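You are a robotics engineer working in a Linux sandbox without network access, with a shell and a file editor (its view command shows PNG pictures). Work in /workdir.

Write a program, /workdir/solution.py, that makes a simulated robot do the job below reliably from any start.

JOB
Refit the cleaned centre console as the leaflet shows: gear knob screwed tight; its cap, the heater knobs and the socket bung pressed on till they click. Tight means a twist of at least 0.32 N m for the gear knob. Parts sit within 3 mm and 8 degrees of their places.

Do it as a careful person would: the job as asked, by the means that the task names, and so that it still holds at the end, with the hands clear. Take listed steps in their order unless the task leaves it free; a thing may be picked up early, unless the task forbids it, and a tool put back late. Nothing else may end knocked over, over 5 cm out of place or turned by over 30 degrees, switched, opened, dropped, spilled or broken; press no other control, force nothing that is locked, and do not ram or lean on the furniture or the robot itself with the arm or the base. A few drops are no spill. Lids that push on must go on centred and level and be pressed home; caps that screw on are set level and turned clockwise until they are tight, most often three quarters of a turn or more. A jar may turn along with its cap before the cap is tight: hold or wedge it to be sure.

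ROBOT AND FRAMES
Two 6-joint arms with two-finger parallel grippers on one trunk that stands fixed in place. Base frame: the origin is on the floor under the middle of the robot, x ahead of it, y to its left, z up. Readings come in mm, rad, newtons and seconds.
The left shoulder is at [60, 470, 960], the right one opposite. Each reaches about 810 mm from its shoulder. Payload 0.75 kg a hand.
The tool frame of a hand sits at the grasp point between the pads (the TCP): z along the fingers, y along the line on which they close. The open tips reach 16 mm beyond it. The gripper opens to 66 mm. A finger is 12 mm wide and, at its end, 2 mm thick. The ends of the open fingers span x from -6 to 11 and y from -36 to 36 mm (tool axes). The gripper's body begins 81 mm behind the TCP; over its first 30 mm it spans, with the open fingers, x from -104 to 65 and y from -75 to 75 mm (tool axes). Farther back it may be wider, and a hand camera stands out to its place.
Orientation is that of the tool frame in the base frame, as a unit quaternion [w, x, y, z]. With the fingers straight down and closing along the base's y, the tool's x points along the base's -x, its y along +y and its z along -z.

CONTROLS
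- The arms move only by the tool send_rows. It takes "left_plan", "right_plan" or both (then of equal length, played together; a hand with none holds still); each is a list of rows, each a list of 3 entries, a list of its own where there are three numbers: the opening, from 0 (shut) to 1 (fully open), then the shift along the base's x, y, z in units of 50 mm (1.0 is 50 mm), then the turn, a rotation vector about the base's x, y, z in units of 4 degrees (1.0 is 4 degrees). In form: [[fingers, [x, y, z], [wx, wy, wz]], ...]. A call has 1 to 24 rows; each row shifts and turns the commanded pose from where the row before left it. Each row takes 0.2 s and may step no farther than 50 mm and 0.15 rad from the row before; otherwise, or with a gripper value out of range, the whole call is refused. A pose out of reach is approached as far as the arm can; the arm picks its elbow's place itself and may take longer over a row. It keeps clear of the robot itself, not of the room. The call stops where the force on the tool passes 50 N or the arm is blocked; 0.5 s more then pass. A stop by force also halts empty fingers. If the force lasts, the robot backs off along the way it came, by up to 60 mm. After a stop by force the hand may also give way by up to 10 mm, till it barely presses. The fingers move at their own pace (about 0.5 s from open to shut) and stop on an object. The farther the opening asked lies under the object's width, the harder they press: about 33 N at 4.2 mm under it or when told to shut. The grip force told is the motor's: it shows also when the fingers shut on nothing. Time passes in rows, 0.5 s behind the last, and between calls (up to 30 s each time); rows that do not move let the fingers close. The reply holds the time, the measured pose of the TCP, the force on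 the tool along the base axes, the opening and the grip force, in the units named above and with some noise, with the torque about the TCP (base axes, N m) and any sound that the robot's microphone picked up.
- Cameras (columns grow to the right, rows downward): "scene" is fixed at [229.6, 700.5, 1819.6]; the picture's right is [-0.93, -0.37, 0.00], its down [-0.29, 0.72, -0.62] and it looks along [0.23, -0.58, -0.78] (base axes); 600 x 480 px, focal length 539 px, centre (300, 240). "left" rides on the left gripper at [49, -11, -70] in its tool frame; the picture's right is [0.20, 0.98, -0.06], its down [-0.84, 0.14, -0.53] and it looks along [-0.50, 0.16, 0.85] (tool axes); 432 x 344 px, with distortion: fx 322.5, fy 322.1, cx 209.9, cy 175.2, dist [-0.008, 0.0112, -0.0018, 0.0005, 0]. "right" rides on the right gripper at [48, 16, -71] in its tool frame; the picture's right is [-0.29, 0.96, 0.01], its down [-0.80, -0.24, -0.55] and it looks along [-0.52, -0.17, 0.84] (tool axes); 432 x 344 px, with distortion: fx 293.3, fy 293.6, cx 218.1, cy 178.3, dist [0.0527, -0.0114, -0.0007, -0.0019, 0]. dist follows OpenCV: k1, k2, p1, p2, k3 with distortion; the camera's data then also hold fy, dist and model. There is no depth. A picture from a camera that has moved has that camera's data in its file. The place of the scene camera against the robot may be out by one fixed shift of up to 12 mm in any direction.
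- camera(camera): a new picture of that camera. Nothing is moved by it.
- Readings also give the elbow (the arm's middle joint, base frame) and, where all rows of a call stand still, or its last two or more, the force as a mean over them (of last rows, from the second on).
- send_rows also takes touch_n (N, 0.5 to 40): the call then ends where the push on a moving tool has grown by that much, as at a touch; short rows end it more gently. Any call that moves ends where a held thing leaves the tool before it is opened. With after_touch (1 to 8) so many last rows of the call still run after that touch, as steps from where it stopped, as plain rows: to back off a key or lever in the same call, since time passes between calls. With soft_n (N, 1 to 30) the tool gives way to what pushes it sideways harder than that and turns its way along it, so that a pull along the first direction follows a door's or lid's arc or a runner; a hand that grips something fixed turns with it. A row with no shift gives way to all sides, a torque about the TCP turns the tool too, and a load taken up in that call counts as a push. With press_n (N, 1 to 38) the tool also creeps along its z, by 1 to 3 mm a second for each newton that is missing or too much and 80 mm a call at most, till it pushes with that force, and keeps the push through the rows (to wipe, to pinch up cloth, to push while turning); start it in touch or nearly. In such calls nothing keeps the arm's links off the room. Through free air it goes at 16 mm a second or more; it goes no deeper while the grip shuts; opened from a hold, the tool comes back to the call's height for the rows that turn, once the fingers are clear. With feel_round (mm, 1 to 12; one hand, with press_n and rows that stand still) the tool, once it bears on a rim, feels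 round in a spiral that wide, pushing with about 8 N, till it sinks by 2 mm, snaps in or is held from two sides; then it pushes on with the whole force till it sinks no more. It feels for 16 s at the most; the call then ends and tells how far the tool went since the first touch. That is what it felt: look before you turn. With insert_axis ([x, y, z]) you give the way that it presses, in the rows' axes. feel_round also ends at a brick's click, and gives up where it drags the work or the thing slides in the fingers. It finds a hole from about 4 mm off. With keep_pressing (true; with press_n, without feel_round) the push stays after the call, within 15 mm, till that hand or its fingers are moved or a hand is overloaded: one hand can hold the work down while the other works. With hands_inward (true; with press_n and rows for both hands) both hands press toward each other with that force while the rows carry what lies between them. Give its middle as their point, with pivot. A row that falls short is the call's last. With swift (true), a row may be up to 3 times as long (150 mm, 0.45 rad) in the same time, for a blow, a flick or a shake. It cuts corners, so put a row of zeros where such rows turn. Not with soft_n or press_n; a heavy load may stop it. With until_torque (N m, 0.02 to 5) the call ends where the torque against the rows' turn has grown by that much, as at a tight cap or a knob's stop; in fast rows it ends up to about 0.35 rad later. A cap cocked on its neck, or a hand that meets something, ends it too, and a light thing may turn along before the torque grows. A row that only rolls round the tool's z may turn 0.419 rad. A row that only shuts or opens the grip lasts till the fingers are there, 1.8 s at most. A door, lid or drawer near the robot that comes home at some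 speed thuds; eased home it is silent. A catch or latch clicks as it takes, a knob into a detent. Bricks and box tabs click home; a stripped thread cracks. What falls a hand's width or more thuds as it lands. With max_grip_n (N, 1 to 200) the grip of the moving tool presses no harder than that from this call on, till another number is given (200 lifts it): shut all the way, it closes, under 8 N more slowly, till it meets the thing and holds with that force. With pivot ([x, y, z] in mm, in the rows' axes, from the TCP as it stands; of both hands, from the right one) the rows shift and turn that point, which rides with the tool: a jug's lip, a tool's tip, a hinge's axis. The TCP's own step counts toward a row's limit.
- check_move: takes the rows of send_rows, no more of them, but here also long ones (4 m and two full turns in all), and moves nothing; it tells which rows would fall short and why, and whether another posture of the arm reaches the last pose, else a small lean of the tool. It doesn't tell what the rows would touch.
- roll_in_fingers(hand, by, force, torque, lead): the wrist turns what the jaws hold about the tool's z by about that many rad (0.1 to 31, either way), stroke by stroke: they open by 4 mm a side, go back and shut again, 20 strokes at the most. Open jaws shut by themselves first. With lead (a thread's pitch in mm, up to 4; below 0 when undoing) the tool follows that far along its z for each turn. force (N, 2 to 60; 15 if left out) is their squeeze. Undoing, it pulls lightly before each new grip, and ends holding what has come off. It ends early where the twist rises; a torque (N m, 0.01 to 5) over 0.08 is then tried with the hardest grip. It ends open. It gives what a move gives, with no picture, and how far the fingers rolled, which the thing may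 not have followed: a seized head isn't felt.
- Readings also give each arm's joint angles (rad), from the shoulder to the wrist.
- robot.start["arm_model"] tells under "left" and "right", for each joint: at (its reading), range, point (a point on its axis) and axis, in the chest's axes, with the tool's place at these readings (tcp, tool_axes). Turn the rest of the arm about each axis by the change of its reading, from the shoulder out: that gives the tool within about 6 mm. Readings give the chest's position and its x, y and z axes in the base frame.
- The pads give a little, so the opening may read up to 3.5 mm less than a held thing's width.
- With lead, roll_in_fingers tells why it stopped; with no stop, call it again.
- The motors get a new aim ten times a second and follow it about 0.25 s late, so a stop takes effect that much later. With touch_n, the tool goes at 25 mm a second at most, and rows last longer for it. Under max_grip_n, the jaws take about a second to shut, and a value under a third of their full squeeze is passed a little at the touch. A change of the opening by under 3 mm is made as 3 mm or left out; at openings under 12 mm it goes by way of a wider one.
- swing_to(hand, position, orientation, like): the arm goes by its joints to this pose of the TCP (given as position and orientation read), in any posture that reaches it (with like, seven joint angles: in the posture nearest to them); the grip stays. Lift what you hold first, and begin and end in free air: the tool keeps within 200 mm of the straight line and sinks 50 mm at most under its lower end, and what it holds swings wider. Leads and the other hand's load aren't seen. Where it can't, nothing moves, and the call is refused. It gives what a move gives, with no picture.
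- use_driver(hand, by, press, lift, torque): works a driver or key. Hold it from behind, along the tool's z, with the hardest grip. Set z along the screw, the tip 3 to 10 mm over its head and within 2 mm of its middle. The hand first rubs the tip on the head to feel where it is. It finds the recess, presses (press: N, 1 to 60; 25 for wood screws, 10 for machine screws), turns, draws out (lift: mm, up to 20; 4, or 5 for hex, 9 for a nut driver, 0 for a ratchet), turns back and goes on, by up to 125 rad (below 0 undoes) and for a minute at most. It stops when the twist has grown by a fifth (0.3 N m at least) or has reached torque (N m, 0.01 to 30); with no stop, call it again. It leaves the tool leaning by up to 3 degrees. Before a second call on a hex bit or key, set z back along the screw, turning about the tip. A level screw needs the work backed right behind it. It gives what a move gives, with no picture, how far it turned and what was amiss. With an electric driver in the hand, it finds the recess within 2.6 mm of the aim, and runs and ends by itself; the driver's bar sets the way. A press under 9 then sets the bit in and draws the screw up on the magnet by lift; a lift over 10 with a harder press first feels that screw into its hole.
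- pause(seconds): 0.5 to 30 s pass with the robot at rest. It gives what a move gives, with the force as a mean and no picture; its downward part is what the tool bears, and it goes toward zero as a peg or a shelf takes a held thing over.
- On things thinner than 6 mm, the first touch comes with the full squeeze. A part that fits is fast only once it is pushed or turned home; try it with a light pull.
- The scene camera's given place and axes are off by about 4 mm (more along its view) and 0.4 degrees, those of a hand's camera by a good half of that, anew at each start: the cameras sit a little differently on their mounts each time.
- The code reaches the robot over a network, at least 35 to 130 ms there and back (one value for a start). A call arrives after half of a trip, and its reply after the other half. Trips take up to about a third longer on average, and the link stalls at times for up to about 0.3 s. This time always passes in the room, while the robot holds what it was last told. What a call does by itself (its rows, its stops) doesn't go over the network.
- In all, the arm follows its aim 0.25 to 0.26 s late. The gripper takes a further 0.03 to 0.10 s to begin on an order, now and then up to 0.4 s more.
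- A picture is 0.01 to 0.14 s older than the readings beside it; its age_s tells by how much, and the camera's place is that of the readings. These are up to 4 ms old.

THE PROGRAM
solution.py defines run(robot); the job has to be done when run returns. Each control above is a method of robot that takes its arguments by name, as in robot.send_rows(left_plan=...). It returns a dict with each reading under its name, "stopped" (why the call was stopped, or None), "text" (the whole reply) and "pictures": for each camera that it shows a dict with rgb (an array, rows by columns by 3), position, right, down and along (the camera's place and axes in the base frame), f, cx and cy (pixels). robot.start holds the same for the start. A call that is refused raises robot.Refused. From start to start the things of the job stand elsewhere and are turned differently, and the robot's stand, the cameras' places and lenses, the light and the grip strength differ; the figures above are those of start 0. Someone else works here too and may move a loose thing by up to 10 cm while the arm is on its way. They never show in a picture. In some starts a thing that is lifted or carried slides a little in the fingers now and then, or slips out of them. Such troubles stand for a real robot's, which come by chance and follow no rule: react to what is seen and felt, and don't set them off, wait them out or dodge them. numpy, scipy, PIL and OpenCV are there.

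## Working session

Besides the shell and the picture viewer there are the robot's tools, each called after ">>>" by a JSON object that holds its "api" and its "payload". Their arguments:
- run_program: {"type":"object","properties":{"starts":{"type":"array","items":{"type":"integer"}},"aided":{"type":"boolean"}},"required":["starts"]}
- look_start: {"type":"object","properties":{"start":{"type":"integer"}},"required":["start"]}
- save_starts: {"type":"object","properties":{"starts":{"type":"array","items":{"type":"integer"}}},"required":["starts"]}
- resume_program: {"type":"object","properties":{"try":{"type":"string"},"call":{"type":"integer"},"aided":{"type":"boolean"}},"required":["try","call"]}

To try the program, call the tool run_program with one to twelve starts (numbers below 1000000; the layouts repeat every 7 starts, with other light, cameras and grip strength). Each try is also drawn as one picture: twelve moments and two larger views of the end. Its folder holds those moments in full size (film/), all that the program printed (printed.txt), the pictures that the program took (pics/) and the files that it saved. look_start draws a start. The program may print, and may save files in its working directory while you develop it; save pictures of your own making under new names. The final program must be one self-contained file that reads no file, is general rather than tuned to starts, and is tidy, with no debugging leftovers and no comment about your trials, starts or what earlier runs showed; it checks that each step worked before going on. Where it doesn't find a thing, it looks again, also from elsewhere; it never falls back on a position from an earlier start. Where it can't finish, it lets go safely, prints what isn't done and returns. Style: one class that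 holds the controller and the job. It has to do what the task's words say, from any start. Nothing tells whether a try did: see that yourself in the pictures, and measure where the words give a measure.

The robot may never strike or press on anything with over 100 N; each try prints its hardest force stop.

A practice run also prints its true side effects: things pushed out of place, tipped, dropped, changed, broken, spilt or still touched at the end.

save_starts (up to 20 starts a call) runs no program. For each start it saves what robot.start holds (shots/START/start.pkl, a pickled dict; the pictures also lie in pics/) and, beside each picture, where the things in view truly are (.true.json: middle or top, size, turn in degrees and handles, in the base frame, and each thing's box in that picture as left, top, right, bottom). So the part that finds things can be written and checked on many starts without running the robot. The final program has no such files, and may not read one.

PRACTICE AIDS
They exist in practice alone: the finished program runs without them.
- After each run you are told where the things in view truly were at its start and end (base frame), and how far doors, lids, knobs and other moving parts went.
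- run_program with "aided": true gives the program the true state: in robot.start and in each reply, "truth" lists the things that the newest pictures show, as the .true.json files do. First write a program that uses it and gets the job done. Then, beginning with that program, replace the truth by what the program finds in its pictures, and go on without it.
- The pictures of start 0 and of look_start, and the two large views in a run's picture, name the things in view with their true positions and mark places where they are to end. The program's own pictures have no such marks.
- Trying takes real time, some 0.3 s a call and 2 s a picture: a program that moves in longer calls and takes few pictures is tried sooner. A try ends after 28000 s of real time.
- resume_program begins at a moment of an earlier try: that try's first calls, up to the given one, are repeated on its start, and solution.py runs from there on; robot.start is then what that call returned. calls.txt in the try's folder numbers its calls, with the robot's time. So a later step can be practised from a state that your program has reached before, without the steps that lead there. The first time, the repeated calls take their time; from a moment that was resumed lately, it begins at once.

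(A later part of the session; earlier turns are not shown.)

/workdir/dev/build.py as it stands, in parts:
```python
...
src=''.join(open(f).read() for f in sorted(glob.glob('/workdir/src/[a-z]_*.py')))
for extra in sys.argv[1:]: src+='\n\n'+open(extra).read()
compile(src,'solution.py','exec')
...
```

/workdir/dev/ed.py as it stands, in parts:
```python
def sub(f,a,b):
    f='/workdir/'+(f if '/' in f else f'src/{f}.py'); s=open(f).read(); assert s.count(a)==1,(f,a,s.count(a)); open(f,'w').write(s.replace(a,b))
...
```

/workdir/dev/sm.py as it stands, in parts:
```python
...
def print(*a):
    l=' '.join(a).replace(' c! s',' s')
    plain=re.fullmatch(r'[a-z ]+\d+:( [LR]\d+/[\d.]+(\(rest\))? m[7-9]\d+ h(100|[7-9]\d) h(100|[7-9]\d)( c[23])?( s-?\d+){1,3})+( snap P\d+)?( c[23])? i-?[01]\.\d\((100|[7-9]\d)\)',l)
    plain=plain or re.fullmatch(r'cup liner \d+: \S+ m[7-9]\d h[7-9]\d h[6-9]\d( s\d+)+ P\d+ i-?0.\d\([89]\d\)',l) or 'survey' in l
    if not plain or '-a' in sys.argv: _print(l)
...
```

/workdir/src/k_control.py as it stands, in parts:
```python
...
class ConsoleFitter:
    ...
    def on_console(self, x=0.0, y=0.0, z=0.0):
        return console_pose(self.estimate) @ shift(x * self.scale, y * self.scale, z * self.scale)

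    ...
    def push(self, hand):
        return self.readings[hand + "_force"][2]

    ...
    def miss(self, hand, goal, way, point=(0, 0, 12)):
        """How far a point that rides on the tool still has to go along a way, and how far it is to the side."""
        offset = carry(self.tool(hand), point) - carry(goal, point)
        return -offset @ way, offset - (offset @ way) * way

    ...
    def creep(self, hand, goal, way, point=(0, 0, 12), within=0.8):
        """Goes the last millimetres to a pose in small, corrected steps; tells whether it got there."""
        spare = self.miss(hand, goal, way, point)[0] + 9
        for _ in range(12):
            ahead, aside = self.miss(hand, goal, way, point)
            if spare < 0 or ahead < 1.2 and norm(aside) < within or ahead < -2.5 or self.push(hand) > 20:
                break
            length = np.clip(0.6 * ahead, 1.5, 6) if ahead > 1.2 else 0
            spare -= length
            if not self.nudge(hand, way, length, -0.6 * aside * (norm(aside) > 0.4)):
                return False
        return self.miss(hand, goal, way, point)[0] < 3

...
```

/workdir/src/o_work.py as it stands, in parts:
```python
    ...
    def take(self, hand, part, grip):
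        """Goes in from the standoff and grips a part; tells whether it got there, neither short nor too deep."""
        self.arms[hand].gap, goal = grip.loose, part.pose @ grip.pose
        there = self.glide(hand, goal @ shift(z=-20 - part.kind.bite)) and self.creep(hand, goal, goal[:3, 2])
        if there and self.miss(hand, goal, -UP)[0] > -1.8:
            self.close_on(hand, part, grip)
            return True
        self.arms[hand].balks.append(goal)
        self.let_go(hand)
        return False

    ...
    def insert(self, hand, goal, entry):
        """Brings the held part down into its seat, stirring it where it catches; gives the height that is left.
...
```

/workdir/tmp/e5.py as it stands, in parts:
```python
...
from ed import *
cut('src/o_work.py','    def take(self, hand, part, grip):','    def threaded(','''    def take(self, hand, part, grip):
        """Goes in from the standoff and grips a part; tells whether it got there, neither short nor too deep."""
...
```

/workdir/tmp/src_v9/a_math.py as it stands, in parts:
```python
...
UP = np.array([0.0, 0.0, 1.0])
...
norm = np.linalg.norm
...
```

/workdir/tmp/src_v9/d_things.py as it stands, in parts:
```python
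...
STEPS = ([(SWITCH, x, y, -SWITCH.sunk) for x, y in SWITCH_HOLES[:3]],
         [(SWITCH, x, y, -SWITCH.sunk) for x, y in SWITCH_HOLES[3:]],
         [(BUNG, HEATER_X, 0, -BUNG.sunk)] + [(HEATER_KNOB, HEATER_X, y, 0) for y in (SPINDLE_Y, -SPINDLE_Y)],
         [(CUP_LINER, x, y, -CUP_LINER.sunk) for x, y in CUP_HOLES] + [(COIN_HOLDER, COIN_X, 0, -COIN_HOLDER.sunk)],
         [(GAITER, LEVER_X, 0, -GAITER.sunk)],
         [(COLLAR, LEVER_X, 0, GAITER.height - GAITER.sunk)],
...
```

```bash
cd /workdir; python - <<'E'
import sys; sys.path.insert(0,'dev')
from ed import *
sub('src/o_work.py','''        if there and self.miss(hand, goal, -UP)[0] > -1.8:
''','''        if there and self.miss(hand, goal, UP)[0] > 1.8:
            self.creep(hand, goal, UP)
        if there and -3 < self.miss(hand, goal, UP)[0] < 1.8:
''')
sub('src/k_control.py','''            if spare < 0 or ahead < 1.2 and norm(aside) < within or ahead < -2.5 or self.push(hand) > 20:
''','''            blocked = self.push(hand) > 20 or spare < (0 if self.push(hand) > 6 else -8)
            if blocked or ahead < 1.2 and norm(aside) < within or ahead < -2.5:
''')
E
python dev/build.py dev/dbg.py; cat > tmp/cr.py <<'E'
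import glob,re,numpy as np
# creeps that follow a measure (takes)
A=[]
for f in glob.glob('/workdir/runs/04[347]_*/trace.txt'):
    L=open(f).read().split('\n'); screw=False
    for a,b in zip(L,L[1:]):
        if a.startswith('PART'): screw=False; name=a
        if 'screw' in a: screw=True
        if 'measure' in a and 'creep' in b and not screw:
            w=b.split(); A.append((float(w[4]),np.linalg.norm([float(x) for x in re.findall(r'-?\d+\.\d*',b.split('[')[1])]),int(w[3]),f.split('/')[-2],name))
a=np.array([x[:3] for x in A]); print(len(a)); print(np.histogram(a[:,0],[-9,-3,-2.5,-1.8,-1,0,1.2,2,3,50])); print(np.histogram(a[:,1],[0,.8,1.2,2,3,50]));print(np.histogram(a[:,2],range(3,16)))
for x in A:
    if x[1]>1.5 and x[0]<20: print(x)
E
python tmp/cr.py
```

```text
733
(array([  6,  12,  30,  50, 190, 411,  19,   1,  14]), array([-9. , -3. , -2.5, -1.8, -1. ,  0. ,  1.2,  2. ,  3. , 50. ]))
(array([653,  40,  14,  15,  11]), array([ 0. ,  0.8,  1.2,  2. ,  3. , 50. ]))
(array([  0,   3, 215, 197, 122,  71,  41,  30,  21,  33,   0,   0]), array([ 3,  4,  5,  6,  7,  8,  9, 10, 11, 12, 13, 14, 15]))
(-3.1, np.float64(2.328089345364563), 8, '047_start120', 'PART white switch 204 clock 340.2')
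(-3.1, np.float64(4.280186911806539), 6, '044_start115', 'PART green switch 90 clock 188.3')
(-2.9, np.float64(2.6870057685088806), 7, '047_start129', 'PART green switch 91 clock 196.5')
(-2.6, np.float64(1.7916472867168918), 8, '047_start129', 'PART white switch 331 clock 480.8')
(-3.4, np.float64(3.190611226708764), 8, '047_start129', 'PART white switch 331 clock 480.8')
(-0.1, np.float64(2.193171219946131), 12, '043_start109', 'PART heater knob 529 clock 666.6')
(-3.7, np.float64(2.9832867780352594), 6, '047_start134', 'PART orange switch 319 clock 464.6')
(-2.5, np.float64(2.6570660511172846), 7, '044_start117', 'PART white switch 270 clock 385.6')
(-1.0, np.float64(1.8), 12, '047_start131', 'PART yellow switch 207 clock 321.9')
(-3.0, np.float64(2.668332812825267), 7, '047_start131', 'PART coin holder 634 clock 835.4')
(5.2, np.float64(1.5264337522473748), 6, '047_start131', 'PART coin holder 634 clock 835.4')
(0.4, np.float64(2.5019992006393608), 12, '044_start116', 'PART gaiter 704 clock 890.9')
(1.2, np.float64(2.202271554554524), 8, '047_start135', 'PART blue switch 112 clock 218.1')
(-2.6, np.float64(1.70293863659264), 8, '044_start122', 'PART yellow switch 375 clock 551.6')
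(-1.3, np.float64(2.4413111231467406), 12, '044_start122', 'PART orange switch 476 clock 664.6')
(-0.7, np.float64(2.004993765576342), 12, '047_start136', 'PART white switch 330 clock 491.3')
(-3.1, np.float64(1.9261360284258222), 7, '047_start126', 'PART heater knob 539 clock 692.0')
(-3.2, np.float64(2.06881608655772), 9, '043_start112', 'PART orange switch 352 clock 495.6')
(-2.2, np.float64(1.6278820596099708), 12, '043_start112', 'PART cup liner 667 clock 848.4')
(-2.7, np.float64(2.2045407685048604), 7, '044_start119', 'PART heater knob 560 clock 749.3')
(-2.6, np.float64(3.3196385345395663), 7, '044_start119', 'PART coin holder 702 clock 905.1')
(2.7, np.float64(1.9798989873223332), 7, '043_start107', 'PART blue switch 110 clock 219.1')
```

```bash
cd /workdir; cat src/b_shapes.py src/c_vision.py
```

```text
# ---------------------------------------------------------------- outlines
# An edge row holds a point, its tangent, the brighter side (1: left of the tangent, -1: right, 0: either;
# doubled: the redder side) and a weight. Loops run anticlockwise seen from above, so their left is their inside.

def edge_rows(points, tangents, bright=0, weight=1.0):
    rows = np.empty((len(points), 8))
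    rows[:, :3], rows[:, 3:6], rows[:, 6], rows[:, 7] = points, tangents, bright, weight
    return rows


def line(start, end, pitch=2.0, **style):
    start, end = np.array(start, float), np.array(end, float)
    count = max(2, round(norm(end - start) / pitch))
    return edge_rows(start + np.outer((np.arange(count) + 0.5) / count, end - start), unit(end - start), **style)


def polygon(corners, pitch, **style):
    return np.vstack([line((*start, 0), (*end, 0), pitch, **style) for start, end in zip(corners, corners[1:] + corners[:1])])


def circle(x, y, z, radius, count=40, **style):
    angle = (np.arange(count) + 0.5) * 2 * np.pi / count
    c, s = np.cos(angle), np.sin(angle)
    return edge_rows(np.column_stack([x + radius * c, y + radius * s, 0 * c + z]), np.column_stack([-s, c, 0 * c]), **style)


def oblong(x, y, z, half_x, half_y, corner=0.0, pitch=2.0, **style):
    """A rectangle whose corners are rounded or, if they are small, left out."""
    a, b = half_x - corner, half_y - corner
    ends = (((half_x, -b), (half_x, b)), ((a, half_y), (-a, half_y)), ((-half_x, b), (-half_x, -b)), ((-a, -half_y), (a, -half_y)))
    rows = [line((*start, 0), (*end, 0), pitch, **style) for start, end in ends]
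    if corner > 3:
        arcs = circle(0, 0, 0, corner, 4 * max(1, round(1.5 * corner / pitch)), **style)
        arcs[:, :2] += np.sign(arcs[:, :2]) * [a, b]
        rows.append(arcs)
    rows = np.vstack(rows)
    rows[:, :3] += x, y, z
    return rows


def outward(loop):
    return np.column_stack([loop[:, 4], -loop[:, 3], np.zeros(len(loop))])


def slant(loop, eye):
    """For each point of a level loop, how far the eye is outside it for each mm that it is above."""
    sight = eye - loop[:, :3]
    return (sight * outward(loop)).sum(1) / np.maximum(sight[:, 2], 1e-3)


def rod_sides(x, y, low, high, radius, eye, **style):
    """The two sides of an upright cylinder as seen from the eye."""
    towards = np.arctan2(eye[1] - y, eye[0] - x)
    half = np.arccos(min(radius / max(np.hypot(eye[0] - x, eye[1] - y), 1e-6), 1))
    (x0, y0), (x1, y1) = ((x + radius * np.cos(a), y + radius * np.sin(a)) for a in (towards + half, towards - half))
    return np.vstack([line((x0, y0, low), (x0, y0, high), **style), line((x1, y1, high), (x1, y1, low), **style)])


def finger_outline(gap):
    """The outline of both fingers in the tool's frame, as the hand's camera sees it."""
    lines = (((-14.5, 3.46, -20), (-3.15, 0.33, 12)), ((-0.95, -0.07, 16), (5.25, -0.07, 16)),
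             ((8.66, 3.25, 13), (13.53, 13.74, -11)))
    return np.vstack([line(*((x, side * (gap / 2 + y), z) for x, y, z in ends), pitch=1.2, bright=side)
                      for side in (-1, 1) for ends in lines])


def finger_hulls(gap):
    """Convex pieces in the tool's frame that cover the fingers and their feet."""
    finger = [(-1.73, 0, 16), (8.05, 0, 16), (8.05, 1.95, 16), (-1.73, 1.95, 16), (-31, 8, -66), (-31, 38, -66),
              (19, 5.2, -38), (19, 25.6, -38), (19, 8, -66), (19, 38, -66)]
    foot = [(x, y, z) for x, z in ((14, -28), (22, -33), (26, -43), (26, -62), (0, -62)) for y in (6.5, 30)]
    return [(np.array(piece, float) + [0, gap / 2, 0]) * [1, side, 1] for side in (-1, 1) for piece in (finger, foot)]


def make_solid(half_x, half_y, *profile, count=10):
    """A profile of (radius, height, shade of the next face) swept round a rectangle, which may be a point.

    The profile runs outward along the bottom, up the outside and inward over the top; count: points to a side.
    """
    table = np.array(profile, float)
    corners, shade = table[:, :2], table[:-1, 2]
    run = unit(np.diff(corners, axis=0))
    ring = oblong(0, 0, 0, 1, 1, 0.1, 1.8 / count) if half_x else circle(0, 0, 0, 0, 4 * count)
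    ring[:, :2] *= half_x, half_y
    section = np.zeros((260, 260), np.uint8)
    cv2.fillPoly(section, [np.rint((np.where(corners == 0, [-2, 0], corners) + 2) * 64).astype(np.int32)], 1, shift=4)
    return Record(core=np.array([half_x, half_y], float), corners=corners, shade=shade, ring=ring,
                  normals=np.column_stack([run[:, 1], -run[:, 0]]), section=cv2.erode(section, np.ones((3, 3))))


def swept(solid, corners):
    """Points all round a solid for each (radius, height)."""
    return solid.ring[:, :3] + corners[:, None, :1] * outward(solid.ring) + corners[:, None, 1:] * UP


def pierces(solid, points, directions):
    """Whether rays from points pass through a solid."""
    path = points[:, None] + np.geomspace(0.8, 70, 22)[:, None] * directions[:, None]
    radius = norm(np.maximum(np.abs(path[..., :2]) - solid.core, 0), axis=-1)
    cell = np.clip(np.rint((np.stack([path[..., 2], radius]) + 2) * 4), 0, 259).astype(int)
    return solid.section[cell[0], cell[1]].any(1)


def solid_rings(solid, eye):
    """The level edges of a solid that show from the eye: rims, creases and changes of shade."""
    points = swept(solid, solid.corners[1:-1])
    sight = unit(eye - points)
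    sight = np.stack([(sight * outward(solid.ring)).sum(-1), sight[..., 2]], -1)
    lower, upper = solid.normals[:-1, None], solid.normals[1:, None]
    lower_shows, upper_shows = (sight * lower).sum(-1), (sight * upper).sum(-1)
    bend = np.arctan2(lower[..., 0] * upper[..., 1] - lower[..., 1] * upper[..., 0], (lower * upper).sum(-1))
    step = np.diff(solid.shade)[:, None]
    rim = (lower_shows * upper_shows < 0) & (bend > 0)
    both = np.minimum(lower_shows, upper_shows) > 0.12
    painted = both & (np.abs(step) > 0.2)
    crease = both & ~painted & (np.abs(bend) > 40 * DEG)
    rows = np.empty(points.shape[:2] + (8,))
    rows[..., :3], rows[..., 3:6] = points, solid.ring[:, 3:6]
    rows[..., 6] = np.sign(np.where(rim, upper_shows, np.where(painted, step, (upper - lower)[..., 1] * eye[2])))
    rows[..., 7] = np.where(crease, 0.3 * np.abs(bend), 1.0)
    shade = np.where(upper_shows > 0, solid.shade[1:, None], solid.shade[:-1, None])
    return rows[painted | crease], rows[rim], shade[rim]


def solid_sides(solid, eye):
    """The outline of a solid's flanks, with the solid to the left, and their shades."""
    rows, shades = [np.empty((0, 8))], []
    for low, high, (out, up), shade in zip(solid.corners, solid.corners[1:], solid.normals, solid.shade):
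        if out < 0.3 or high[1] - low[1] < 3:
            continue
        for signs in ((1, 1), (-1, 1), (-1, -1), (1, -1)) if solid.core[0] else ((0, 0),):
            x, y = solid.core * signs
            cosine = (low[0] - up * (eye[2] - low[1]) / out) / max(np.hypot(eye[0] - x, eye[1] - y), 1e-6)
            for side in (1, -1) if abs(cosine) < 1 else ():
                angle = np.arctan2(eye[1] - y, eye[0] - x) + side * np.arccos(cosine)
                c, s = np.cos(angle), np.sin(angle)
                if c * signs[0] >= 0 and s * signs[1] >= 0:
                    rows.append(line(*((x + r * c, y + r * s, z) for r, z in (low, high)[::side]), pitch=2.5))
                    shades += [shade] * len(rows[-1])
    return np.vstack(rows), shades


def solids_outline(solids, eye):
    """All edges of a part that show from the eye."""
    rows = []
    for solid in solids:
        inner, rims, rim_shades = solid_rings(solid, eye)
        sides, side_shades = solid_sides(solid, eye)
        outer, shades = np.vstack([rims, sides]), np.concatenate([rim_shades, side_shades])
        backed = pierces(solid, outer[:, :3], unit(outer[:, :3] - eye))
        outer[:, 6] *= np.select([backed, shades == DARK, shades == BROWN], [1, -1, 2])
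        outer[:, 7] *= np.where(backed & (shades < MID), 0.4, 1)
        rows += [inner, outer]
    rows = np.vstack(rows)
    sight = unit(eye - rows[:, :3])
    return rows[~np.any([pierces(solid, rows[:, :3], sight) for solid in solids], axis=0)]


# ---------------------------------------------------------------- pictures and edge fitting

def make_view(picture):
    """A picture freed of its lens's distortion, with its stated pose and a mask of the pixels that may be used."""
    left, _, right = np.linalg.svd(np.array([picture["right"], picture["down"], picture["along"]], float).T)
    pose = shift(*picture["position"])
    pose[:3, :3] = left @ right
    focal = np.array([picture["f"], picture.get("fy", picture["f"])], float)
    centre = np.array([picture["cx"], picture["cy"]], float) - 0.5
    matrix = np.array([[focal[0], 0, centre[0]], [0, focal[1], centre[1]], [0, 0, 1]])
    rgb = np.asarray(picture["rgb"], np.float32)
    source = cv2.initUndistortRectifyMap(matrix, np.array(picture.get("dist", np.zeros(5)), float), None, matrix,
                                         rgb.shape[1::-1], cv2.CV_32FC1)
    free = cv2.remap(np.ones(rgb.shape[:2], np.uint8), *source, cv2.INTER_NEAREST)
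    rgb = np.clip(cv2.remap(rgb, *source, cv2.INTER_CUBIC, borderMode=cv2.BORDER_REPLICATE), 0, 255)
    return Record(rgb=rgb.astype(np.uint8), soft=cv2.GaussianBlur(rgb, (0, 0), 0.7), stated=pose, pose=pose, focal=focal,
                  centre=centre, free=cv2.erode(free, np.ones((5, 5)), borderValue=0), slopes={}, range=np.inf)


def project(view, points):
    """Pixels of points given in the camera's frame; those behind it land far outside."""
    return np.clip(points[..., :2] / np.maximum(points[..., 2:], 1e-3) * view.focal + view.centre, -2e4, 2e4)


def rays(view, pixels):
    """Unit lines of sight of pixels, in the camera's frame."""
    return unit(np.pad((np.array(pixels) - view.centre) / view.focal, ((0, 0), (0, 1)), constant_values=1))


def sample(image, pixels):
    """Values of an image between its pixels."""
    flat = np.asarray(pixels, np.float32).reshape(-1, 2)
    padded = np.zeros((-(-max(len(flat), 1) // 512) * 512, 2), np.float32)
    padded[:len(flat)] = flat
    values = cv2.remap(image, padded.reshape(-1, 512, 2), None, cv2.INTER_LINEAR, borderMode=cv2.BORDER_REPLICATE)
    return values.reshape(len(padded), -1)[:len(flat)].reshape(np.shape(pixels)[:-1] + image.shape[2:])


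def cells(view, pixels):
    """Rows and columns of pixels; those outside the picture go to its border."""
    return tuple(np.clip(pixels[..., 1 - axis] + 0.5, 0, view.free.shape[axis] - 1).astype(int) for axis in (0, 1))


def usable(view, pixels, free=None):
    """Which pixels lie in the picture and are not masked."""
    return (view.free if free is None else free)[cells(view, pixels)] > 0


def blot(view, mask, points, margin, value=0):
    """Paints the hull of points (camera frame), widened by a margin in pixels, into a mask."""
    points = points[points[:, 2] > 3]
    if len(points) > 2:
        hull = cv2.convexHull(np.rint(project(view, points)).astype(np.int32))
        cv2.fillConvexPoly(mask, hull, value)
        if margin >= 1:
            cv2.polylines(mask, [hull], True, value, int(2 * margin))


def edge_pixels(view, pose, edges):
    """Pixels and picture normals of edges: rows of point, tangent, bright side and weight."""
    points = carry(pose, edges[:, :3])
    pixels = project(view, points)
    along = unit(project(view, points + 0.05 * edges[:, 3:6] @ pose[:3, :3].T) - pixels)
    pixels[points[:, 2] < 10] = -1e4
    return pixels, np.column_stack([along[:, 1], -along[:, 0]])


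def edge_candidates(view, pixels, normals, bright, reach):
    """Offsets along each normal of the three clearest steps in colour, and how clear they are (0 to 1)."""
    pitch = 0.5 if reach < 6 else 1.0
    offsets = np.arange(-reach - 2 * pitch, reach + 2.1 * pitch, pitch)
    line = pixels[:, None] + offsets[:, None] * normals[:, None]
    side = 1.3 * normals[:, None, ::-1] * [1, -1]
    profile = (sample(view.soft, line) + sample(view.soft, line + side) + sample(view.soft, line - side)) / 3
    slope = (profile[:, 2:] - profile[:, :-2]) / (2 * pitch)
    slope = np.where(np.abs(bright)[:, None, None] > 1, slope[..., :1] - slope[..., 1:2], slope)
    size = np.sqrt((slope ** 2).mean(-1))
    size[slope.sum(-1) * bright[:, None] < 0] = 0
    before, middle, after = size[:, :-2], size[:, 1:-1], size[:, 2:]
    contrast = np.maximum(middle - 1.0, 0) / (profile[:, 2:-2].mean(-1) + 60)
    clear = np.where((middle >= before) & (middle > after), contrast / (contrast + 0.025), 0)
    where = offsets[2:-2] + pitch * np.clip(0.5 * (before - after) / np.minimum(before - 2 * middle + after, -1e-6), -1, 1)
    best = np.argsort(-clear, axis=1)[:, :3]
    return np.take_along_axis(where, best, 1), np.take_along_axis(clear, best, 1)


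def fit_edges(view, outline, pose, covariance, reaches=(6, 3, 2), expected=None, free=None):
    """Moves a model (pose: in the camera's frame) onto the picture's edges.

    outline(eye) gives its edges as seen from a point. The covariance, in the model's frame, holds
    it near the expected pose. Gives the pose, what the picture tells about it (info), how much of
    the outline was in view (seen) and the share of that which lies on edges (support).
    """
    expected = pose if expected is None else expected
    stiffness = np.linalg.inv(covariance + np.diag([1e-4] * 3 + [1e-8] * 3))
    result = Record(pose=pose, info=np.zeros((6, 6)), support=0.0, seen=0.0, count=0, strain=0.0)
    for reach in reaches:
        every = outline(inverse(pose)[:3, 3])
        pixels, normals = edge_pixels(view, pose, every)
        keep = usable(view, pixels, free)
        if keep.sum() < 8:
            return result
        edges, pixels, normals = every[keep], pixels[keep], normals[keep]
        where, clear = edge_candidates(view, pixels, normals, edges[:, 6], reach)
        rank = clear * (clear / np.maximum(clear[:, :1], 1e-6)) ** 2
        index = np.arange(len(edges))
        for width in np.maximum(reach * np.array([0.7, 0.45, 0.3, 0.2]), 0.6):
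            points = carry(pose, edges[:, :3])
            misses = where - ((project(view, points) - pixels) * normals).sum(1)[:, None]
            votes = rank / (1 + (misses / width) ** 2) ** 2
            pick = votes.argmax(1)
            miss, weight = misses[index, pick], votes[index, pick] * edges[:, 7] * 0.5
            across = normals * view.focal / points[:, 2:]
            pull = np.column_stack([across, -(across * points[:, :2]).sum(1) / points[:, 2]]) @ pose[:3, :3]
            jacobian = np.hstack([pull, np.cross(edges[:, :3], pull)])
            info = jacobian.T @ (jacobian * weight[:, None])
            away = as_step(inverse(expected) @ pose)
            pose = pose @ as_pose(np.linalg.solve(info + stiffness, jacobian.T @ (weight * miss) - stiffness @ away))
    on_edge = np.minimum(clear[index, pick] / 0.3, 1) * np.exp(-0.5 * (miss / 1.2) ** 2)
    return Record(pose=pose, info=info, support=float(np.average(on_edge, weights=edges[:, 7])),
                  seen=edges[:, 7].sum() / every[:, 7].sum(), count=on_edge.sum(),
                  strain=np.sqrt(away @ stiffness @ away), edges=edges, miss=miss, on_edge=on_edge)


def slope_maps(view, width):
    """For eight directions, how near (percent) each pixel is to an edge that gets brighter that way; then for either way."""
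    if width not in view.slopes:
        dx, dy = (cv2.Sobel(view.soft, cv2.CV_32F, *order, scale=1 / 8) for order in ((1, 0), (0, 1)))
        channel = (dx ** 2 + dy ** 2).argmax(-1)[..., None]
        size = np.sqrt((dx ** 2 + dy ** 2).mean(-1))
        angle = np.arctan2(np.take_along_axis(dy, channel, 2), np.take_along_axis(dx, channel, 2))[..., 0]
        contrast = np.maximum(size - 1.5, 0) / (view.soft.mean(-1) + 60)
        clear = contrast / (contrast + 0.02) * view.free
        disc = cv2.getStructuringElement(cv2.MORPH_ELLIPSE, (2 * width - 1,) * 2)
        maps = np.array([cv2.GaussianBlur(cv2.dilate(clear * np.maximum(np.cos(angle - k * np.pi / 4), 0) ** 4, disc),
                                          (0, 0), 0.5 * width) for k in range(8)], np.float32)
        either = np.maximum(maps, np.roll(maps, 4, 0))
        crossing = 0.5 * np.roll(either, 2, 0)
        view.slopes[width] = np.rint(100 * np.concatenate([maps - crossing, either - crossing])).astype(np.int8)
    return view.slopes[width]


def match_edges(view, pixels, normals, edges, width, free=None):
    """For each row of pixels that the edges may have: how well they lie on the picture's, and how much of them is in view."""
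    facing = normals * np.where(edges[:, 6:7] < 0, -1, 1)
    layer = np.rint(np.arctan2(facing[:, 1], facing[:, 0]) * 4 / np.pi).astype(int) % 8 + 8 * (np.abs(edges[:, 6]) != 1)
    rows, columns = cells(view, pixels)
    shown, weight = (view.free if free is None else free)[rows, columns], edges[:, 7] / edges[:, 7].sum()
    return (slope_maps(view, width)[layer, rows, columns] * shown) @ weight / 100, shown @ weight


def remembered(outline):
    """An outline that is worked out only once for all eyes in about the same direction."""
    cached = functools.cache(lambda direction: outline(400 * unit(np.array(direction))))
    return lambda eye: cached(tuple(np.rint(8 * unit(eye))))


def sweep(views, outline, rests, places, width):
    """How well a model matches the views at each of many places, in each of its rests (poses at the origin)."""
    total, seen = np.zeros((2, len(rests), len(places)))
    tiles, outline = places[:, 0] // 120 + 100 * (places[:, 1] // 120), remembered(outline)
    for view in views:
        points = carry(inverse(view.pose), places)
        shown = usable(view, project(view, points)) & (norm(points, axis=1) < view.range)
        for tile, (index, rest) in itertools.product(np.unique(tiles[shown]), enumerate(rests)):
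            inside = np.flatnonzero(shown & (tiles == tile))
            pose = inverse(view.pose) @ shift(*places[inside].mean(0)) @ rest
            edges, sharpness = outline(inverse(pose)[:3, 3]), min(view.focal[0] / norm(pose[:3, 3]), 1)
            edges = edges[::1 + len(edges) // 80]
            pixels = project(view, carry(rest, edges[:, :3]) @ view.pose[:3, :3] + points[inside, None])
            match, share = match_edges(view, pixels, edge_pixels(view, pose, edges)[1], edges, width)
            total[index, inside] += sharpness * match
            seen[index, inside] += sharpness * share
    return total / (seen + 0.15)


def best_places(views, outline, rests, places, width, count):
    """The few poses, well apart, at which a model matches the views best."""
    scores = sweep(views, outline, rests, places, width)
    poses = []
    for _ in range(count):
        rest, place = np.unravel_index(scores.argmax(), scores.shape)
        poses.append(shift(*places[place]) @ rests[rest])
        scores[:, norm(places - places[place], axis=1) < 18] = -1
    return poses


def search_edges(view, outline, poses, radius, count=3, free=None):
    """Slides the outlines of some poses over the picture; gives the best few, swung about the camera to match."""
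    width = 2 if radius < 25 else 3
    steps = np.arange(-(radius // width), radius // width + 1) * width
    shifts = np.array([s for s in itertools.product(steps, steps) if np.hypot(*s) <= radius], float)
    size = np.array(view.free.shape[::-1])
    found = []
    for pose in poses:
        edges = outline(inverse(pose)[:3, 3])
        pixels, normals = edge_pixels(view, pose, edges)
        near = np.flatnonzero(((pixels > -radius) & (pixels < size + radius)).all(1))
        if len(near) < 8:
            continue
        near = near[::1 + len(near) // 250]
        match, shown = match_edges(view, pixels[near] + shifts[:, None], normals[near], edges[near], width, free)
        scores = match - 0.2 * shown
        middle = np.clip(np.median(pixels[near], axis=0), 0, size)
        for _ in range(count):
            best = scores.argmax()
            old, new = rays(view, [middle, middle + shifts[best]])
            found.append((scores[best], as_pose([0, 0, 0, *np.cross(old, new)]) @ pose))
            scores[norm(shifts - shifts[best], axis=1) < 3 * width] = -1
    return [pose for _, pose in sorted(found, key=lambda item: -item[0])[:count]]


def best_fit(view, outline, poses, covariance, radius, count=2, free=None, reaches=(8, 5, 3, 2)):
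    """The best fit within a radius (pixels) of some poses, of which the first is the expected one."""
    starts = search_edges(view, outline, poses, radius, count, free) or poses[:1]
    return max((fit_edges(view, outline, start, covariance, reaches, poses[0], free) for start in starts),
               key=lambda fit: fit.count * fit.support)


def merged(pose, fits):
    """A pose made better by the pairs of a view and a good fit that agree with it."""
    info, pull = np.linalg.inv(spread(20, 20, 20, 20, 20, 20)), np.zeros(6)
    for view, fit in fits:
        step = as_step(inverse(pose) @ view.pose @ fit.pose)
        if fit.support > LIKELY and norm(step[:3]) < 10 and norm(step[3:]) < 15 * DEG:
            weight = np.linalg.solve(np.eye(6) + fit.info @ spread(1, 1, 1, 1, 1, 1), fit.info)
            info, pull = info + weight, pull + weight @ step
    return pose @ as_pose(np.linalg.solve(info, pull))


def settled(view, pose, height):
    """A pose moved along the line of sight to a height, and how much larger the thing is if it stands there."""
    sight = pose[:3, 3] - view.pose[:3, 3]
    gain = (height - view.pose[2, 3]) / sight[2]
    return shift(*(gain - 1) * sight) @ pose, gain


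def margins(view, places, masks):
    """For each mask, how many mm it reaches round each place; nought for those out of view."""
    points = carry(inverse(view.pose), places)
    where, size = cells(view, project(view, points)), points[:, 2] / view.focal[0] * (norm(points, axis=1) < view.range)
    return np.array([cv2.distanceTransform(mask * view.free, cv2.DIST_L2, 3)[where] * size for mask in masks])


def busy(views, places, radius):
    """Which places show in some view, and in all of these have crossing edges within a radius."""
    shown, plain = np.zeros((2, len(places)), bool)
    for view in views:
        free, *calm = margins(view, places, [True, *(slope_maps(view, 2)[8:12] < 20)])
        shown |= free > 0
        plain |= np.maximum(calm[:2], calm[2:]).min(0) > radius
    return shown & ~plain


def tint(colours):
    """Hue as a complex number, whose length falls short of one only for nearly grey colours."""
    chroma = colours @ np.exp(2j * np.pi / 3 * np.arange(3))
    return chroma / np.maximum(np.abs(chroma), 0.22 * colours.max(-1) + 1e-6)


def colour_order(colours):
    """The indices of six colours in the order white, red, orange, yellow, green, blue."""
    colours = np.array(colours, float)
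    white = (colours.min(1) ** 2 / colours.max(1)).argmax()
    hue = (np.angle(tint(colours / colours[white])) + 60 * DEG) % (2 * np.pi)
    hue[white] = -1
    return np.argsort(hue)
```

```bash
cd /workdir; grep -n 'options\|\.step\b\|step=\|STEPS\|\.strain\b[^(]\|\.miss\b[^(]\|on_edge\|\.edges\|value' src/*.py; python -m pyflakes --version; awk '{ if (length($0)>130) print FILENAME": "FNR": "length($0) }' src/*.py; awk '{ if (length($0)>120) n++ } END {print n}' src/*.py
```

```text
src/c_vision.py:27:    return unit(np.pad((np.array(pixels) - view.centre) / view.focal, ((0, 0), (0, 1)), constant_values=1))
src/c_vision.py:35:    values = cv2.remap(image, padded.reshape(-1, 512, 2), None, cv2.INTER_LINEAR, borderMode=cv2.BORDER_REPLICATE)
src/c_vision.py:36:    return values.reshape(len(padded), -1)[:len(flat)].reshape(np.shape(pixels)[:-1] + image.shape[2:])
src/c_vision.py:49:def blot(view, mask, points, margin, value=0):
src/c_vision.py:54:        cv2.fillConvexPoly(mask, hull, value)
src/c_vision.py:56:            cv2.polylines(mask, [hull], True, value, int(2 * margin))
src/c_vision.py:119:    on_edge = np.minimum(clear[index, pick] / 0.3, 1) * np.exp(-0.5 * (miss / 1.2) ** 2)
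src/c_vision.py:120:    return Record(pose=pose, info=info, support=float(np.average(on_edge, weights=edges[:, 7])),
src/c_vision.py:121:                  seen=edges[:, 7].sum() / every[:, 7].sum(), count=on_edge.sum(),
src/c_vision.py:122:                  strain=np.sqrt(away @ stiffness @ away), edges=edges, miss=miss, on_edge=on_edge)
src/d_things.py:83:STEPS = ([(SWITCH, x, y, -SWITCH.sunk) for x, y in SWITCH_HOLES[:3]],
src/k_control.py:95:            if not (part is ignored or part.lost or any(part is arm.part for arm in self.arms.values())):
src/k_control.py:107:    def send(self, hand, commands, **options):
src/k_control.py:115:            reply = self.robot.send_rows(**{hand + "_plan": rows[first:first + 24]}, **options)
src/k_control.py:127:    def follow(self, hand, path, learn=0.7, press=0.0, **options):
src/k_control.py:136:        done = self.send(hand, commands, **options)
src/k_control.py:144:    def glide(self, hand, goal, pace=10.0, **options):
src/k_control.py:149:        return self.follow(hand, [self.angles_for(hand, blend(start, goal, (n + 1) / count)) for n in range(count)], **options)
src/k_control.py:244:    def set_gap(self, hand, gap, **options):
src/k_control.py:247:        self.send(hand, [arm.command] * 3, **options)
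src/n_survey.py:103:        reach = np.min([norm((places - shoulder)[:, :2], axis=1) for shoulder in SHOULDERS.values()], axis=0)
src/n_survey.py:160:        choices = [[next((thing for thing in spot if self.may_be(part, thing)), Record(score=0)) for spot in spots.values()]
src/n_survey.py:229:        self.parts = [Record(step=step, name=kind.name, kind=kind, seat=seat, pose=self.on_console(), colour=None, lost=True,
src/n_survey.py:230:                             upset=False, fitted=False) for step, parts in enumerate(STEPS) for kind, *seat in parts]
src/b_shapes.py: 30: 131
src/d_things.py: 109: 134
src/e_arm.py: 118: 132
src/l_look.py: 43: 135
src/l_look.py: 148: 131
src/m_plan.py: 37: 135
src/m_plan.py: 55: 132
src/m_plan.py: 80: 134
src/n_survey.py: 35: 131
src/n_survey.py: 72: 132
src/n_survey.py: 122: 135
src/n_survey.py: 127: 131
77
python3.13: No module named pyflakes
```

```bash
cd /workdir; python - <<'E'
import sys; sys.path.insert(0,'dev')
from ed import *
f='src/k_control.py'; s=open(f).read().replace(', **options',''); open(f,'w').write(s)
f='src/c_vision.py'
sub(f,'margin, value=0):\n    """Paints the hull of points (camera frame), widened by a margin in pixels, into a mask."""','margin):\n    """Clears the hull of points (camera frame), widened by a margin in pixels, from a mask."""')
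sub(f,'''hull, value)
        if margin >= 1:
            cv2.polylines(mask, [hull], True, value, int(2 * margin))''','''hull, 0)
        cv2.polylines(mask, [hull], True, 0, 2 * margin)''')
sub(f,'''    result = Record(pose=pose, info=np.zeros((6, 6)), support=0.0, seen=0.0, count=0, strain=0.0)
''','''    unseen = Record(pose=pose, info=np.zeros((6, 6)), support=0.0, seen=0.0, count=0)
''')
sub(f,'            return result','            return unseen')
sub(f,'''count=on_edge.sum(),
                  strain=np.sqrt(away @ stiffness @ away), edges=edges, miss=miss, on_edge=on_edge)''','count=on_edge.sum())')
sub(f,'''the outline was in view (seen) and the share of that which lies on edges (support).''','''the outline was in view (seen) and the share (support) and number (count) of its points that lie on edges.''')
sub('src/n_survey.py','''[Record(step=step, name=kind.name, kind=kind, seat=seat, pose=self.on_console(), colour=None, lost=True,
                             upset=False, fitted=False) for step, parts in enumerate(STEPS) for kind, *seat in parts]''','''[Record(name=kind.name, kind=kind, seat=seat, pose=self.on_console(), colour=None, lost=True,
                             upset=False, fitted=False) for step in STEPS for kind, *seat in step]''')
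s=open('dev/build.py').read()
s=s.replace("for extra in","if sys.argv[1:]: src=src.replace('count=on_edge.sum())','count=on_edge.sum(), edges=edges, on_edge=on_edge)')\nfor extra in")
open('dev/build.py','w').write(s)
E
grep -n 'blot(' src/*.py | cut -c1-150; awk '{ if (length($0)>120) print FILENAME":"FNR":"$0 }' src/*.py | sed 's/^src\/\(.\)[a-z_]*.py/\1/'; which black ruff autopep8 yapf
```

```text
src/c_vision.py:49:def blot(view, mask, points, margin):
src/l_look.py:13:            blot(view, view.free, carry(inverse(self.mount(hand)), hull), 4)
src/l_look.py:21:                blot(view, free, carry(inverse(view.pose), self.skin(part)), 4)
src/n_survey.py:113:            blot(view, view.free, carry(inverse(view.pose), screen), 2)
a:108:    return [pose @ as_pose(step) for step in np.random.default_rng(0).multivariate_normal(np.zeros(6), covariance, count)]
b:18:    return np.vstack([line((*start, 0), (*end, 0), pitch, **style) for start, end in zip(corners, corners[1:] + corners[:1])])
b:24:    return edge_rows(np.column_stack([x + radius * c, y + radius * s, 0 * c + z]), np.column_stack([-s, c, 0 * c]), **style)
b:30:    ends = (((half_x, -b), (half_x, b)), ((a, half_y), (-a, half_y)), ((-half_x, b), (-half_x, -b)), ((-a, -half_y), (a, -half_y)))
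c:16:    return Record(rgb=rgb.astype(np.uint8), soft=cv2.GaussianBlur(rgb, (0, 0), 0.7), stated=pose, pose=pose, focal=focal,
c:81:    where = offsets[2:-2] + pitch * np.clip(0.5 * (before - after) / np.minimum(before - 2 * middle + after, -1e-6), -1, 1)
c:124:    """For eight directions, how near (percent) each pixel is to an edge that gets brighter that way; then for either way."""
c:142:    """For each row of pixels that the edges may have: how well they lie on the picture's, and how much of them is in view."""
d:19:ASKEW, ODD = spread(0, 0, 4, 11, 11, 0), 0.07  # a toppled part's pose is more in doubt, and it must fit that much better
d:23:def make_kind(name, solids, widths, tips, flats=(), sunk=0.0, entry=None, mouth=0.0, fit="loose", bite=4.0, hollow=False,
d:37:                  mouth=mouth, fit=fit, bite=bite, hollow=hollow, side=side * DEG, half=half, height=crown.corners[top, 1],
d:45:    make_solid(9, 11, (0, 14.5, MID), (1.6, 14.5, MID), (2, 15.2, MID), (2, 24.1, MID), (1.73, 25.1, MID), (1, 25.83, MID),
d:49:    make_solid(0, 0, (0, 0, MID), (9.1, 0, MID), (10, 0.9, MID), (10, 15.1, DARK), (12.3, 15.1, DARK), (12.3, 27.7, DARK),
d:53:    make_solid(0, 0, (0, 0, DARK), (15.6, 0, DARK), (16.8, 1.2, DARK), (17.1, 14.6, LIGHT), (17.1, 18.2, DARK), (14.7, 20, DARK),
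d:61:    make_solid(0, 0, (0, 0, DARK), (27.4, 0, DARK), (29, 1.6, DARK), (29, 44.2, LIGHT), (29, 47.3, DARK), (27.8, 47.4, DARK),
d:70:    make_solid(0, 0, (5.3, 0, MID), (13.9, 0, MID), (15, 1.1, MID), (15, 9.5, LIGHT), (5.3, 9.5, DARK), (5.3, 0, DARK))],
d:73:    make_solid(0, 0, (0, 0, DARK), (12.4, 0, DARK), (12.8, 0.4, DARK), (12.8, 8.6, DARK), (19.6, 18.3, DARK), (21.9, 25.5, DARK),
d:74:               (22, 35.7, DARK), (20.7, 39.3, DARK), (16.1, 46, DARK), (11.3, 46, DARK), (11.3, 39.3, DARK), (0, 39.3, DARK))],
d:92:HOLE_EDGES = np.vstack([circle(HEATER_X, 0, 0, 10.3, 24, bright=-1), oblong(COIN_X, 0, 0, 17.75, 50.65, 1.5, 4, bright=-1),
d:109:        rows += [rod_sides(HEATER_X, y, 3, 10, 3.2, eye, weight=0.5), circle(HEATER_X, y, SPINDLE_TOP, 2.8, 10, bright=1, weight=0.5)]
d:141:LEAFLET_EDGES = np.vstack([PLAN_RIM, oblong(0, LEAFLET_HEIGHT / 2, 0, LEAFLET_HALF, LEAFLET_HEIGHT / 2, 0, 14, bright=1),
e:20:    """The poses of elbow, wrist and tool at these joint angles: waist, shoulder, elbow, forearm roll, wrist pitch and roll."""
e:21:    elbow = shift(*SHOULDERS[hand]) @ turn_z(angles[0]) @ turn_y(angles[1]) @ shift(ELBOW_AHEAD, 0, UPPER_ARM) @ turn_y(angles[2])
e:118:    pose = inverse(true_pose(sighting.hand, sighting.angles, estimate[ARM_ERRORS[sighting.hand]]) @ camera) @ console_pose(estimate)
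e:140:    return estimate + gain @ (miss - jacobian @ (estimate - about)), keep @ doubt @ keep.T + gain @ sighting.noise @ gain.T
k:21:            self.arms[hand] = Record(command=self.felt_command(hand), heading=np.zeros(6), gap=FULL_GAP, mount=mount, greys=[],
k:122:        if norm((felt - arm.command)[:3, 3]) > 40 + abs(self.push(hand)) and "out of reach" not in self.readings["text"]:
k:128:        """Goes through joint angles, leading each joint by its sag and its friction; what is missed is made up next time."""
k:135:            commands.append(arm_pose(hand, angles - joint_give(angles, ARM_WEIGHTS - press * UP) + JOINT_PLAY * arm.heading))
k:185:        return self.send(hand, [arm_pose(hand, arm_angles(hand, rest) + joint_give(self.angles(hand), (0, 0, force)))] * 2)
k:233:            if all(self.room(pose, balls, blocks) > min(25, *(room + 0.15 * norm(pose[:3, 3] - end) for end, room in ends))
l:6:        view.hand, view.angles, view.gap = hand, arm_angles(hand, view.stated @ inverse(self.arms[hand].mount)), self.gap(hand)
l:43:        fit = max((best_fit(view, outline, [pose], spread(3, 3, 3, 0.3, 0.3, 0.3), 36) for pose in poses), key=lambda fit: fit.support)
l:45:            noise = np.linalg.inv(fit.info + np.linalg.inv(spread(9, 9, 9, 1, 1, 1))) + spread(0.15, 0.15, 0.3, 0.1, 0.1, 0.1)
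l:59:                rows.append(part_outline(part.kind, self.scale, True)(eye - foot) * ([1] * 7 + [0.3]) + np.pad(foot, (0, 5)))
l:71:        outline, free = rigid(self.console_edges(view)), self.hidden(view, [part for part in self.parts if not part.fitted])
l:74:        fit = max((fit_edges(view, outline, pose, loose, expected=expected, free=free) for pose in slides), key=lambda f: f.count)
l:128:        return colour.max() > 0.7 and abs(tint(colour) - tint(part.colour)) < abs(tint(colour) - tint(known)).min() + 0.2
l:148:            thing = Record(kind=kind, pose=pose, colour=self.colour(view, kind, fit.pose), score=fit.support - ODD * toppled(pose))
l:166:            pose = shift(*-drop * view.pose[2, :3]) @ expected @ pads @ turn_y(pivot * DEG) @ turn_z(twist * DEG) @ inverse(pads)
m:5:        """A way to hold a part: where the fingers bear on it and the tool's pose, in the part's frame, and their gaps."""
m:25:                + 2 * np.exp((LOWEST_ANGLES[2] - elbow) / 0.12) + 3 * np.exp(-pitch / 0.25) + 0.2 * twist ** 2 + 0.1 * roll ** 2)
m:29:        return 2 * sum(norm(as_step(inverse(balk) @ pose) * [1, 1, 1, 40, 40, 40]) < 25 for balk in self.arms[hand].balks)
m:37:        """The easiest way, cheaper than a limit, for one hand to bring a part from one pose to another; a round part may be turned."""
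m:53:                taking[n] = self.strain(hand, [shift(z=4) @ first, first @ shift(z=-15), first @ shift(z=-30)], balls, blocks)
m:55:                leaving[n] = self.strain(hand, [shift(z=4) @ last, shift(z=height + 12) @ last, last @ shift(z=-30)], balls, blocks)
m:75:        """Poses in which a hand may leave a toppled part, with their tolls: upright, or near by with its top outward."""
m:80:            yield shift(*spot) @ turn_z(bearing(hand, spot) + turn * DEG) @ self.lying(part.kind, 90 * DEG, spin), 12 + abs(turn) / 10
m:93:                taking = self.strain(hand, first, balls, blocks) + self.balked(hand, first[0]) + 10 * first[0, 2, 1] ** 2
n:34:                    outline, rests = scaled(console_outline, size), [turn_z((yaw + turn) * DEG) for turn in range(-44, 45, 4)]
n:35:                    fits += [(fit_edges(view, outline, inverse(view.pose) @ pose, spread(40, 40, 40, 1, 1, 3), (8, 5, 3, 2)), size)
n:40:                    self.first_estimate[30:] = *pose[:3, 3] + CONSOLE_HEIGHT * size * gain * UP, yaw_of(pose), size * gain
n:72:            fit = max((fit_edges(view, rigid(LEAFLET_EDGES), inverse(view.pose) @ pose, spread(30, 30, 30, 1.5, 3, 2), (8, 6, 4, 2))
n:73:                       for pose in best_places([view], rigid(LEAFLET_EDGES), rests, places, 3, 4)), key=lambda f: f.count)
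n:104:        return places[(reach < 790) & (places[:, 0] > 220) & (block_distances(self.obstacles(), places + UP) > 8 + pitch / 2)]
n:121:        outline, doubt = part_outline(kind, self.scale), doubt_of(kind, spread(4, 4, 1.5, 0.3, 0.3, 8) + toppled(pose) * ASKEW)
n:122:        starts = [pose @ turn_z(turn * DEG) for turn in ([0] if kind.round else (0, -5, 5))] + scatter(pose, doubt, 12 * toppled(pose))
n:127:                fits.append((view, best_fit(view, outline, poses, doubt, *((12, 2) if toppled(pose) else (6, 1)), reaches=(4, 2))))
n:134:            thing.colour = np.average([self.colour(view, kind, fit.pose) for view, fit in fits], axis=0, weights=supports)
n:143:            for pose in best_places(views, part_outline(kind, self.scale), rests, places, *((3, 3) if tilt else (2, count))):
n:160:        choices = [[next((thing for thing in spot if self.may_be(part, thing)), Record(score=0)) for spot in spots.values()]
n:163:        return [(parts[row], choices[row][column]) for row, column in zip(*linear_sum_assignment(-gains)) if gains[row, column]]
n:180:        while doubtful := [thing for _, thing in self.share(lost, things) if thing.score < SURE and id(thing) not in checked]:
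n:235:        for name, hole, index in zip(COLOUR_NAMES, colour_order(wanted), colour_order([switch.colour for switch in switches])):
o:58:        off = as_step(inverse(self.tool(hand) @ contact) @ part.pose @ grip.contact) * [1, 0, 1, 0, 1, len(part.kind.widths) == 1]
o:78:        """Lowers the tool, slowly at the entry and at the end, till it is there or held up; gives the height that is left."""
o:92:        A part that has entered is stirred only a little, and a rubber one not at all, for it would drag the console along.
o:142:        """Finds where a part that was let go has come to rest; gives its height over its seat, if it is square to that."""
o:146:        poses = [inverse(view.pose) @ part.pose @ as_pose([0, 0, 0, x, y, 0]) for x in (0, -0.2, 0.2) for y in (0, -0.2, 0.2)]
o:147:        other = best_fit(view, part_outline(kind, self.scale, True), poses, doubt_of(kind, spread(3, 3, 5, 8, 8, 6)), 40, 4)
o:153:            lead += self.confirm(second, kind, view.pose @ other.pose).support - self.confirm(second, kind, seat).support
o:170:        """Checks a part that was let go on its seat, and presses a push fit that stands proud; tells whether it is home."""
o:257:        """Turns the held knob clockwise as far as the arm goes, noting the torques; tells whether it will go no farther.
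o:315:                if other is not part and not other.fitted and not other.lost and norm((other.pose - pose)[:2, 3]) < distance]
o:349:            if not move.hand and not any(self.set_aside(other, part.pose) for other in self.neighbours(part, part.pose, 120)):which: no black in (/usr/local/sbin:/usr/local/bin:/usr/sbin:/usr/bin:/sbin:/bin)
which: no ruff in (/usr/local/sbin:/usr/local/bin:/usr/sbin:/usr/bin:/sbin:/bin)
which: no autopep8 in (/usr/local/sbin:/usr/local/bin:/usr/sbin:/usr/bin:/sbin:/bin)
which: no yapf in (/usr/local/sbin:/usr/local/bin:/usr/sbin:/usr/bin:/sbin:/bin)
```

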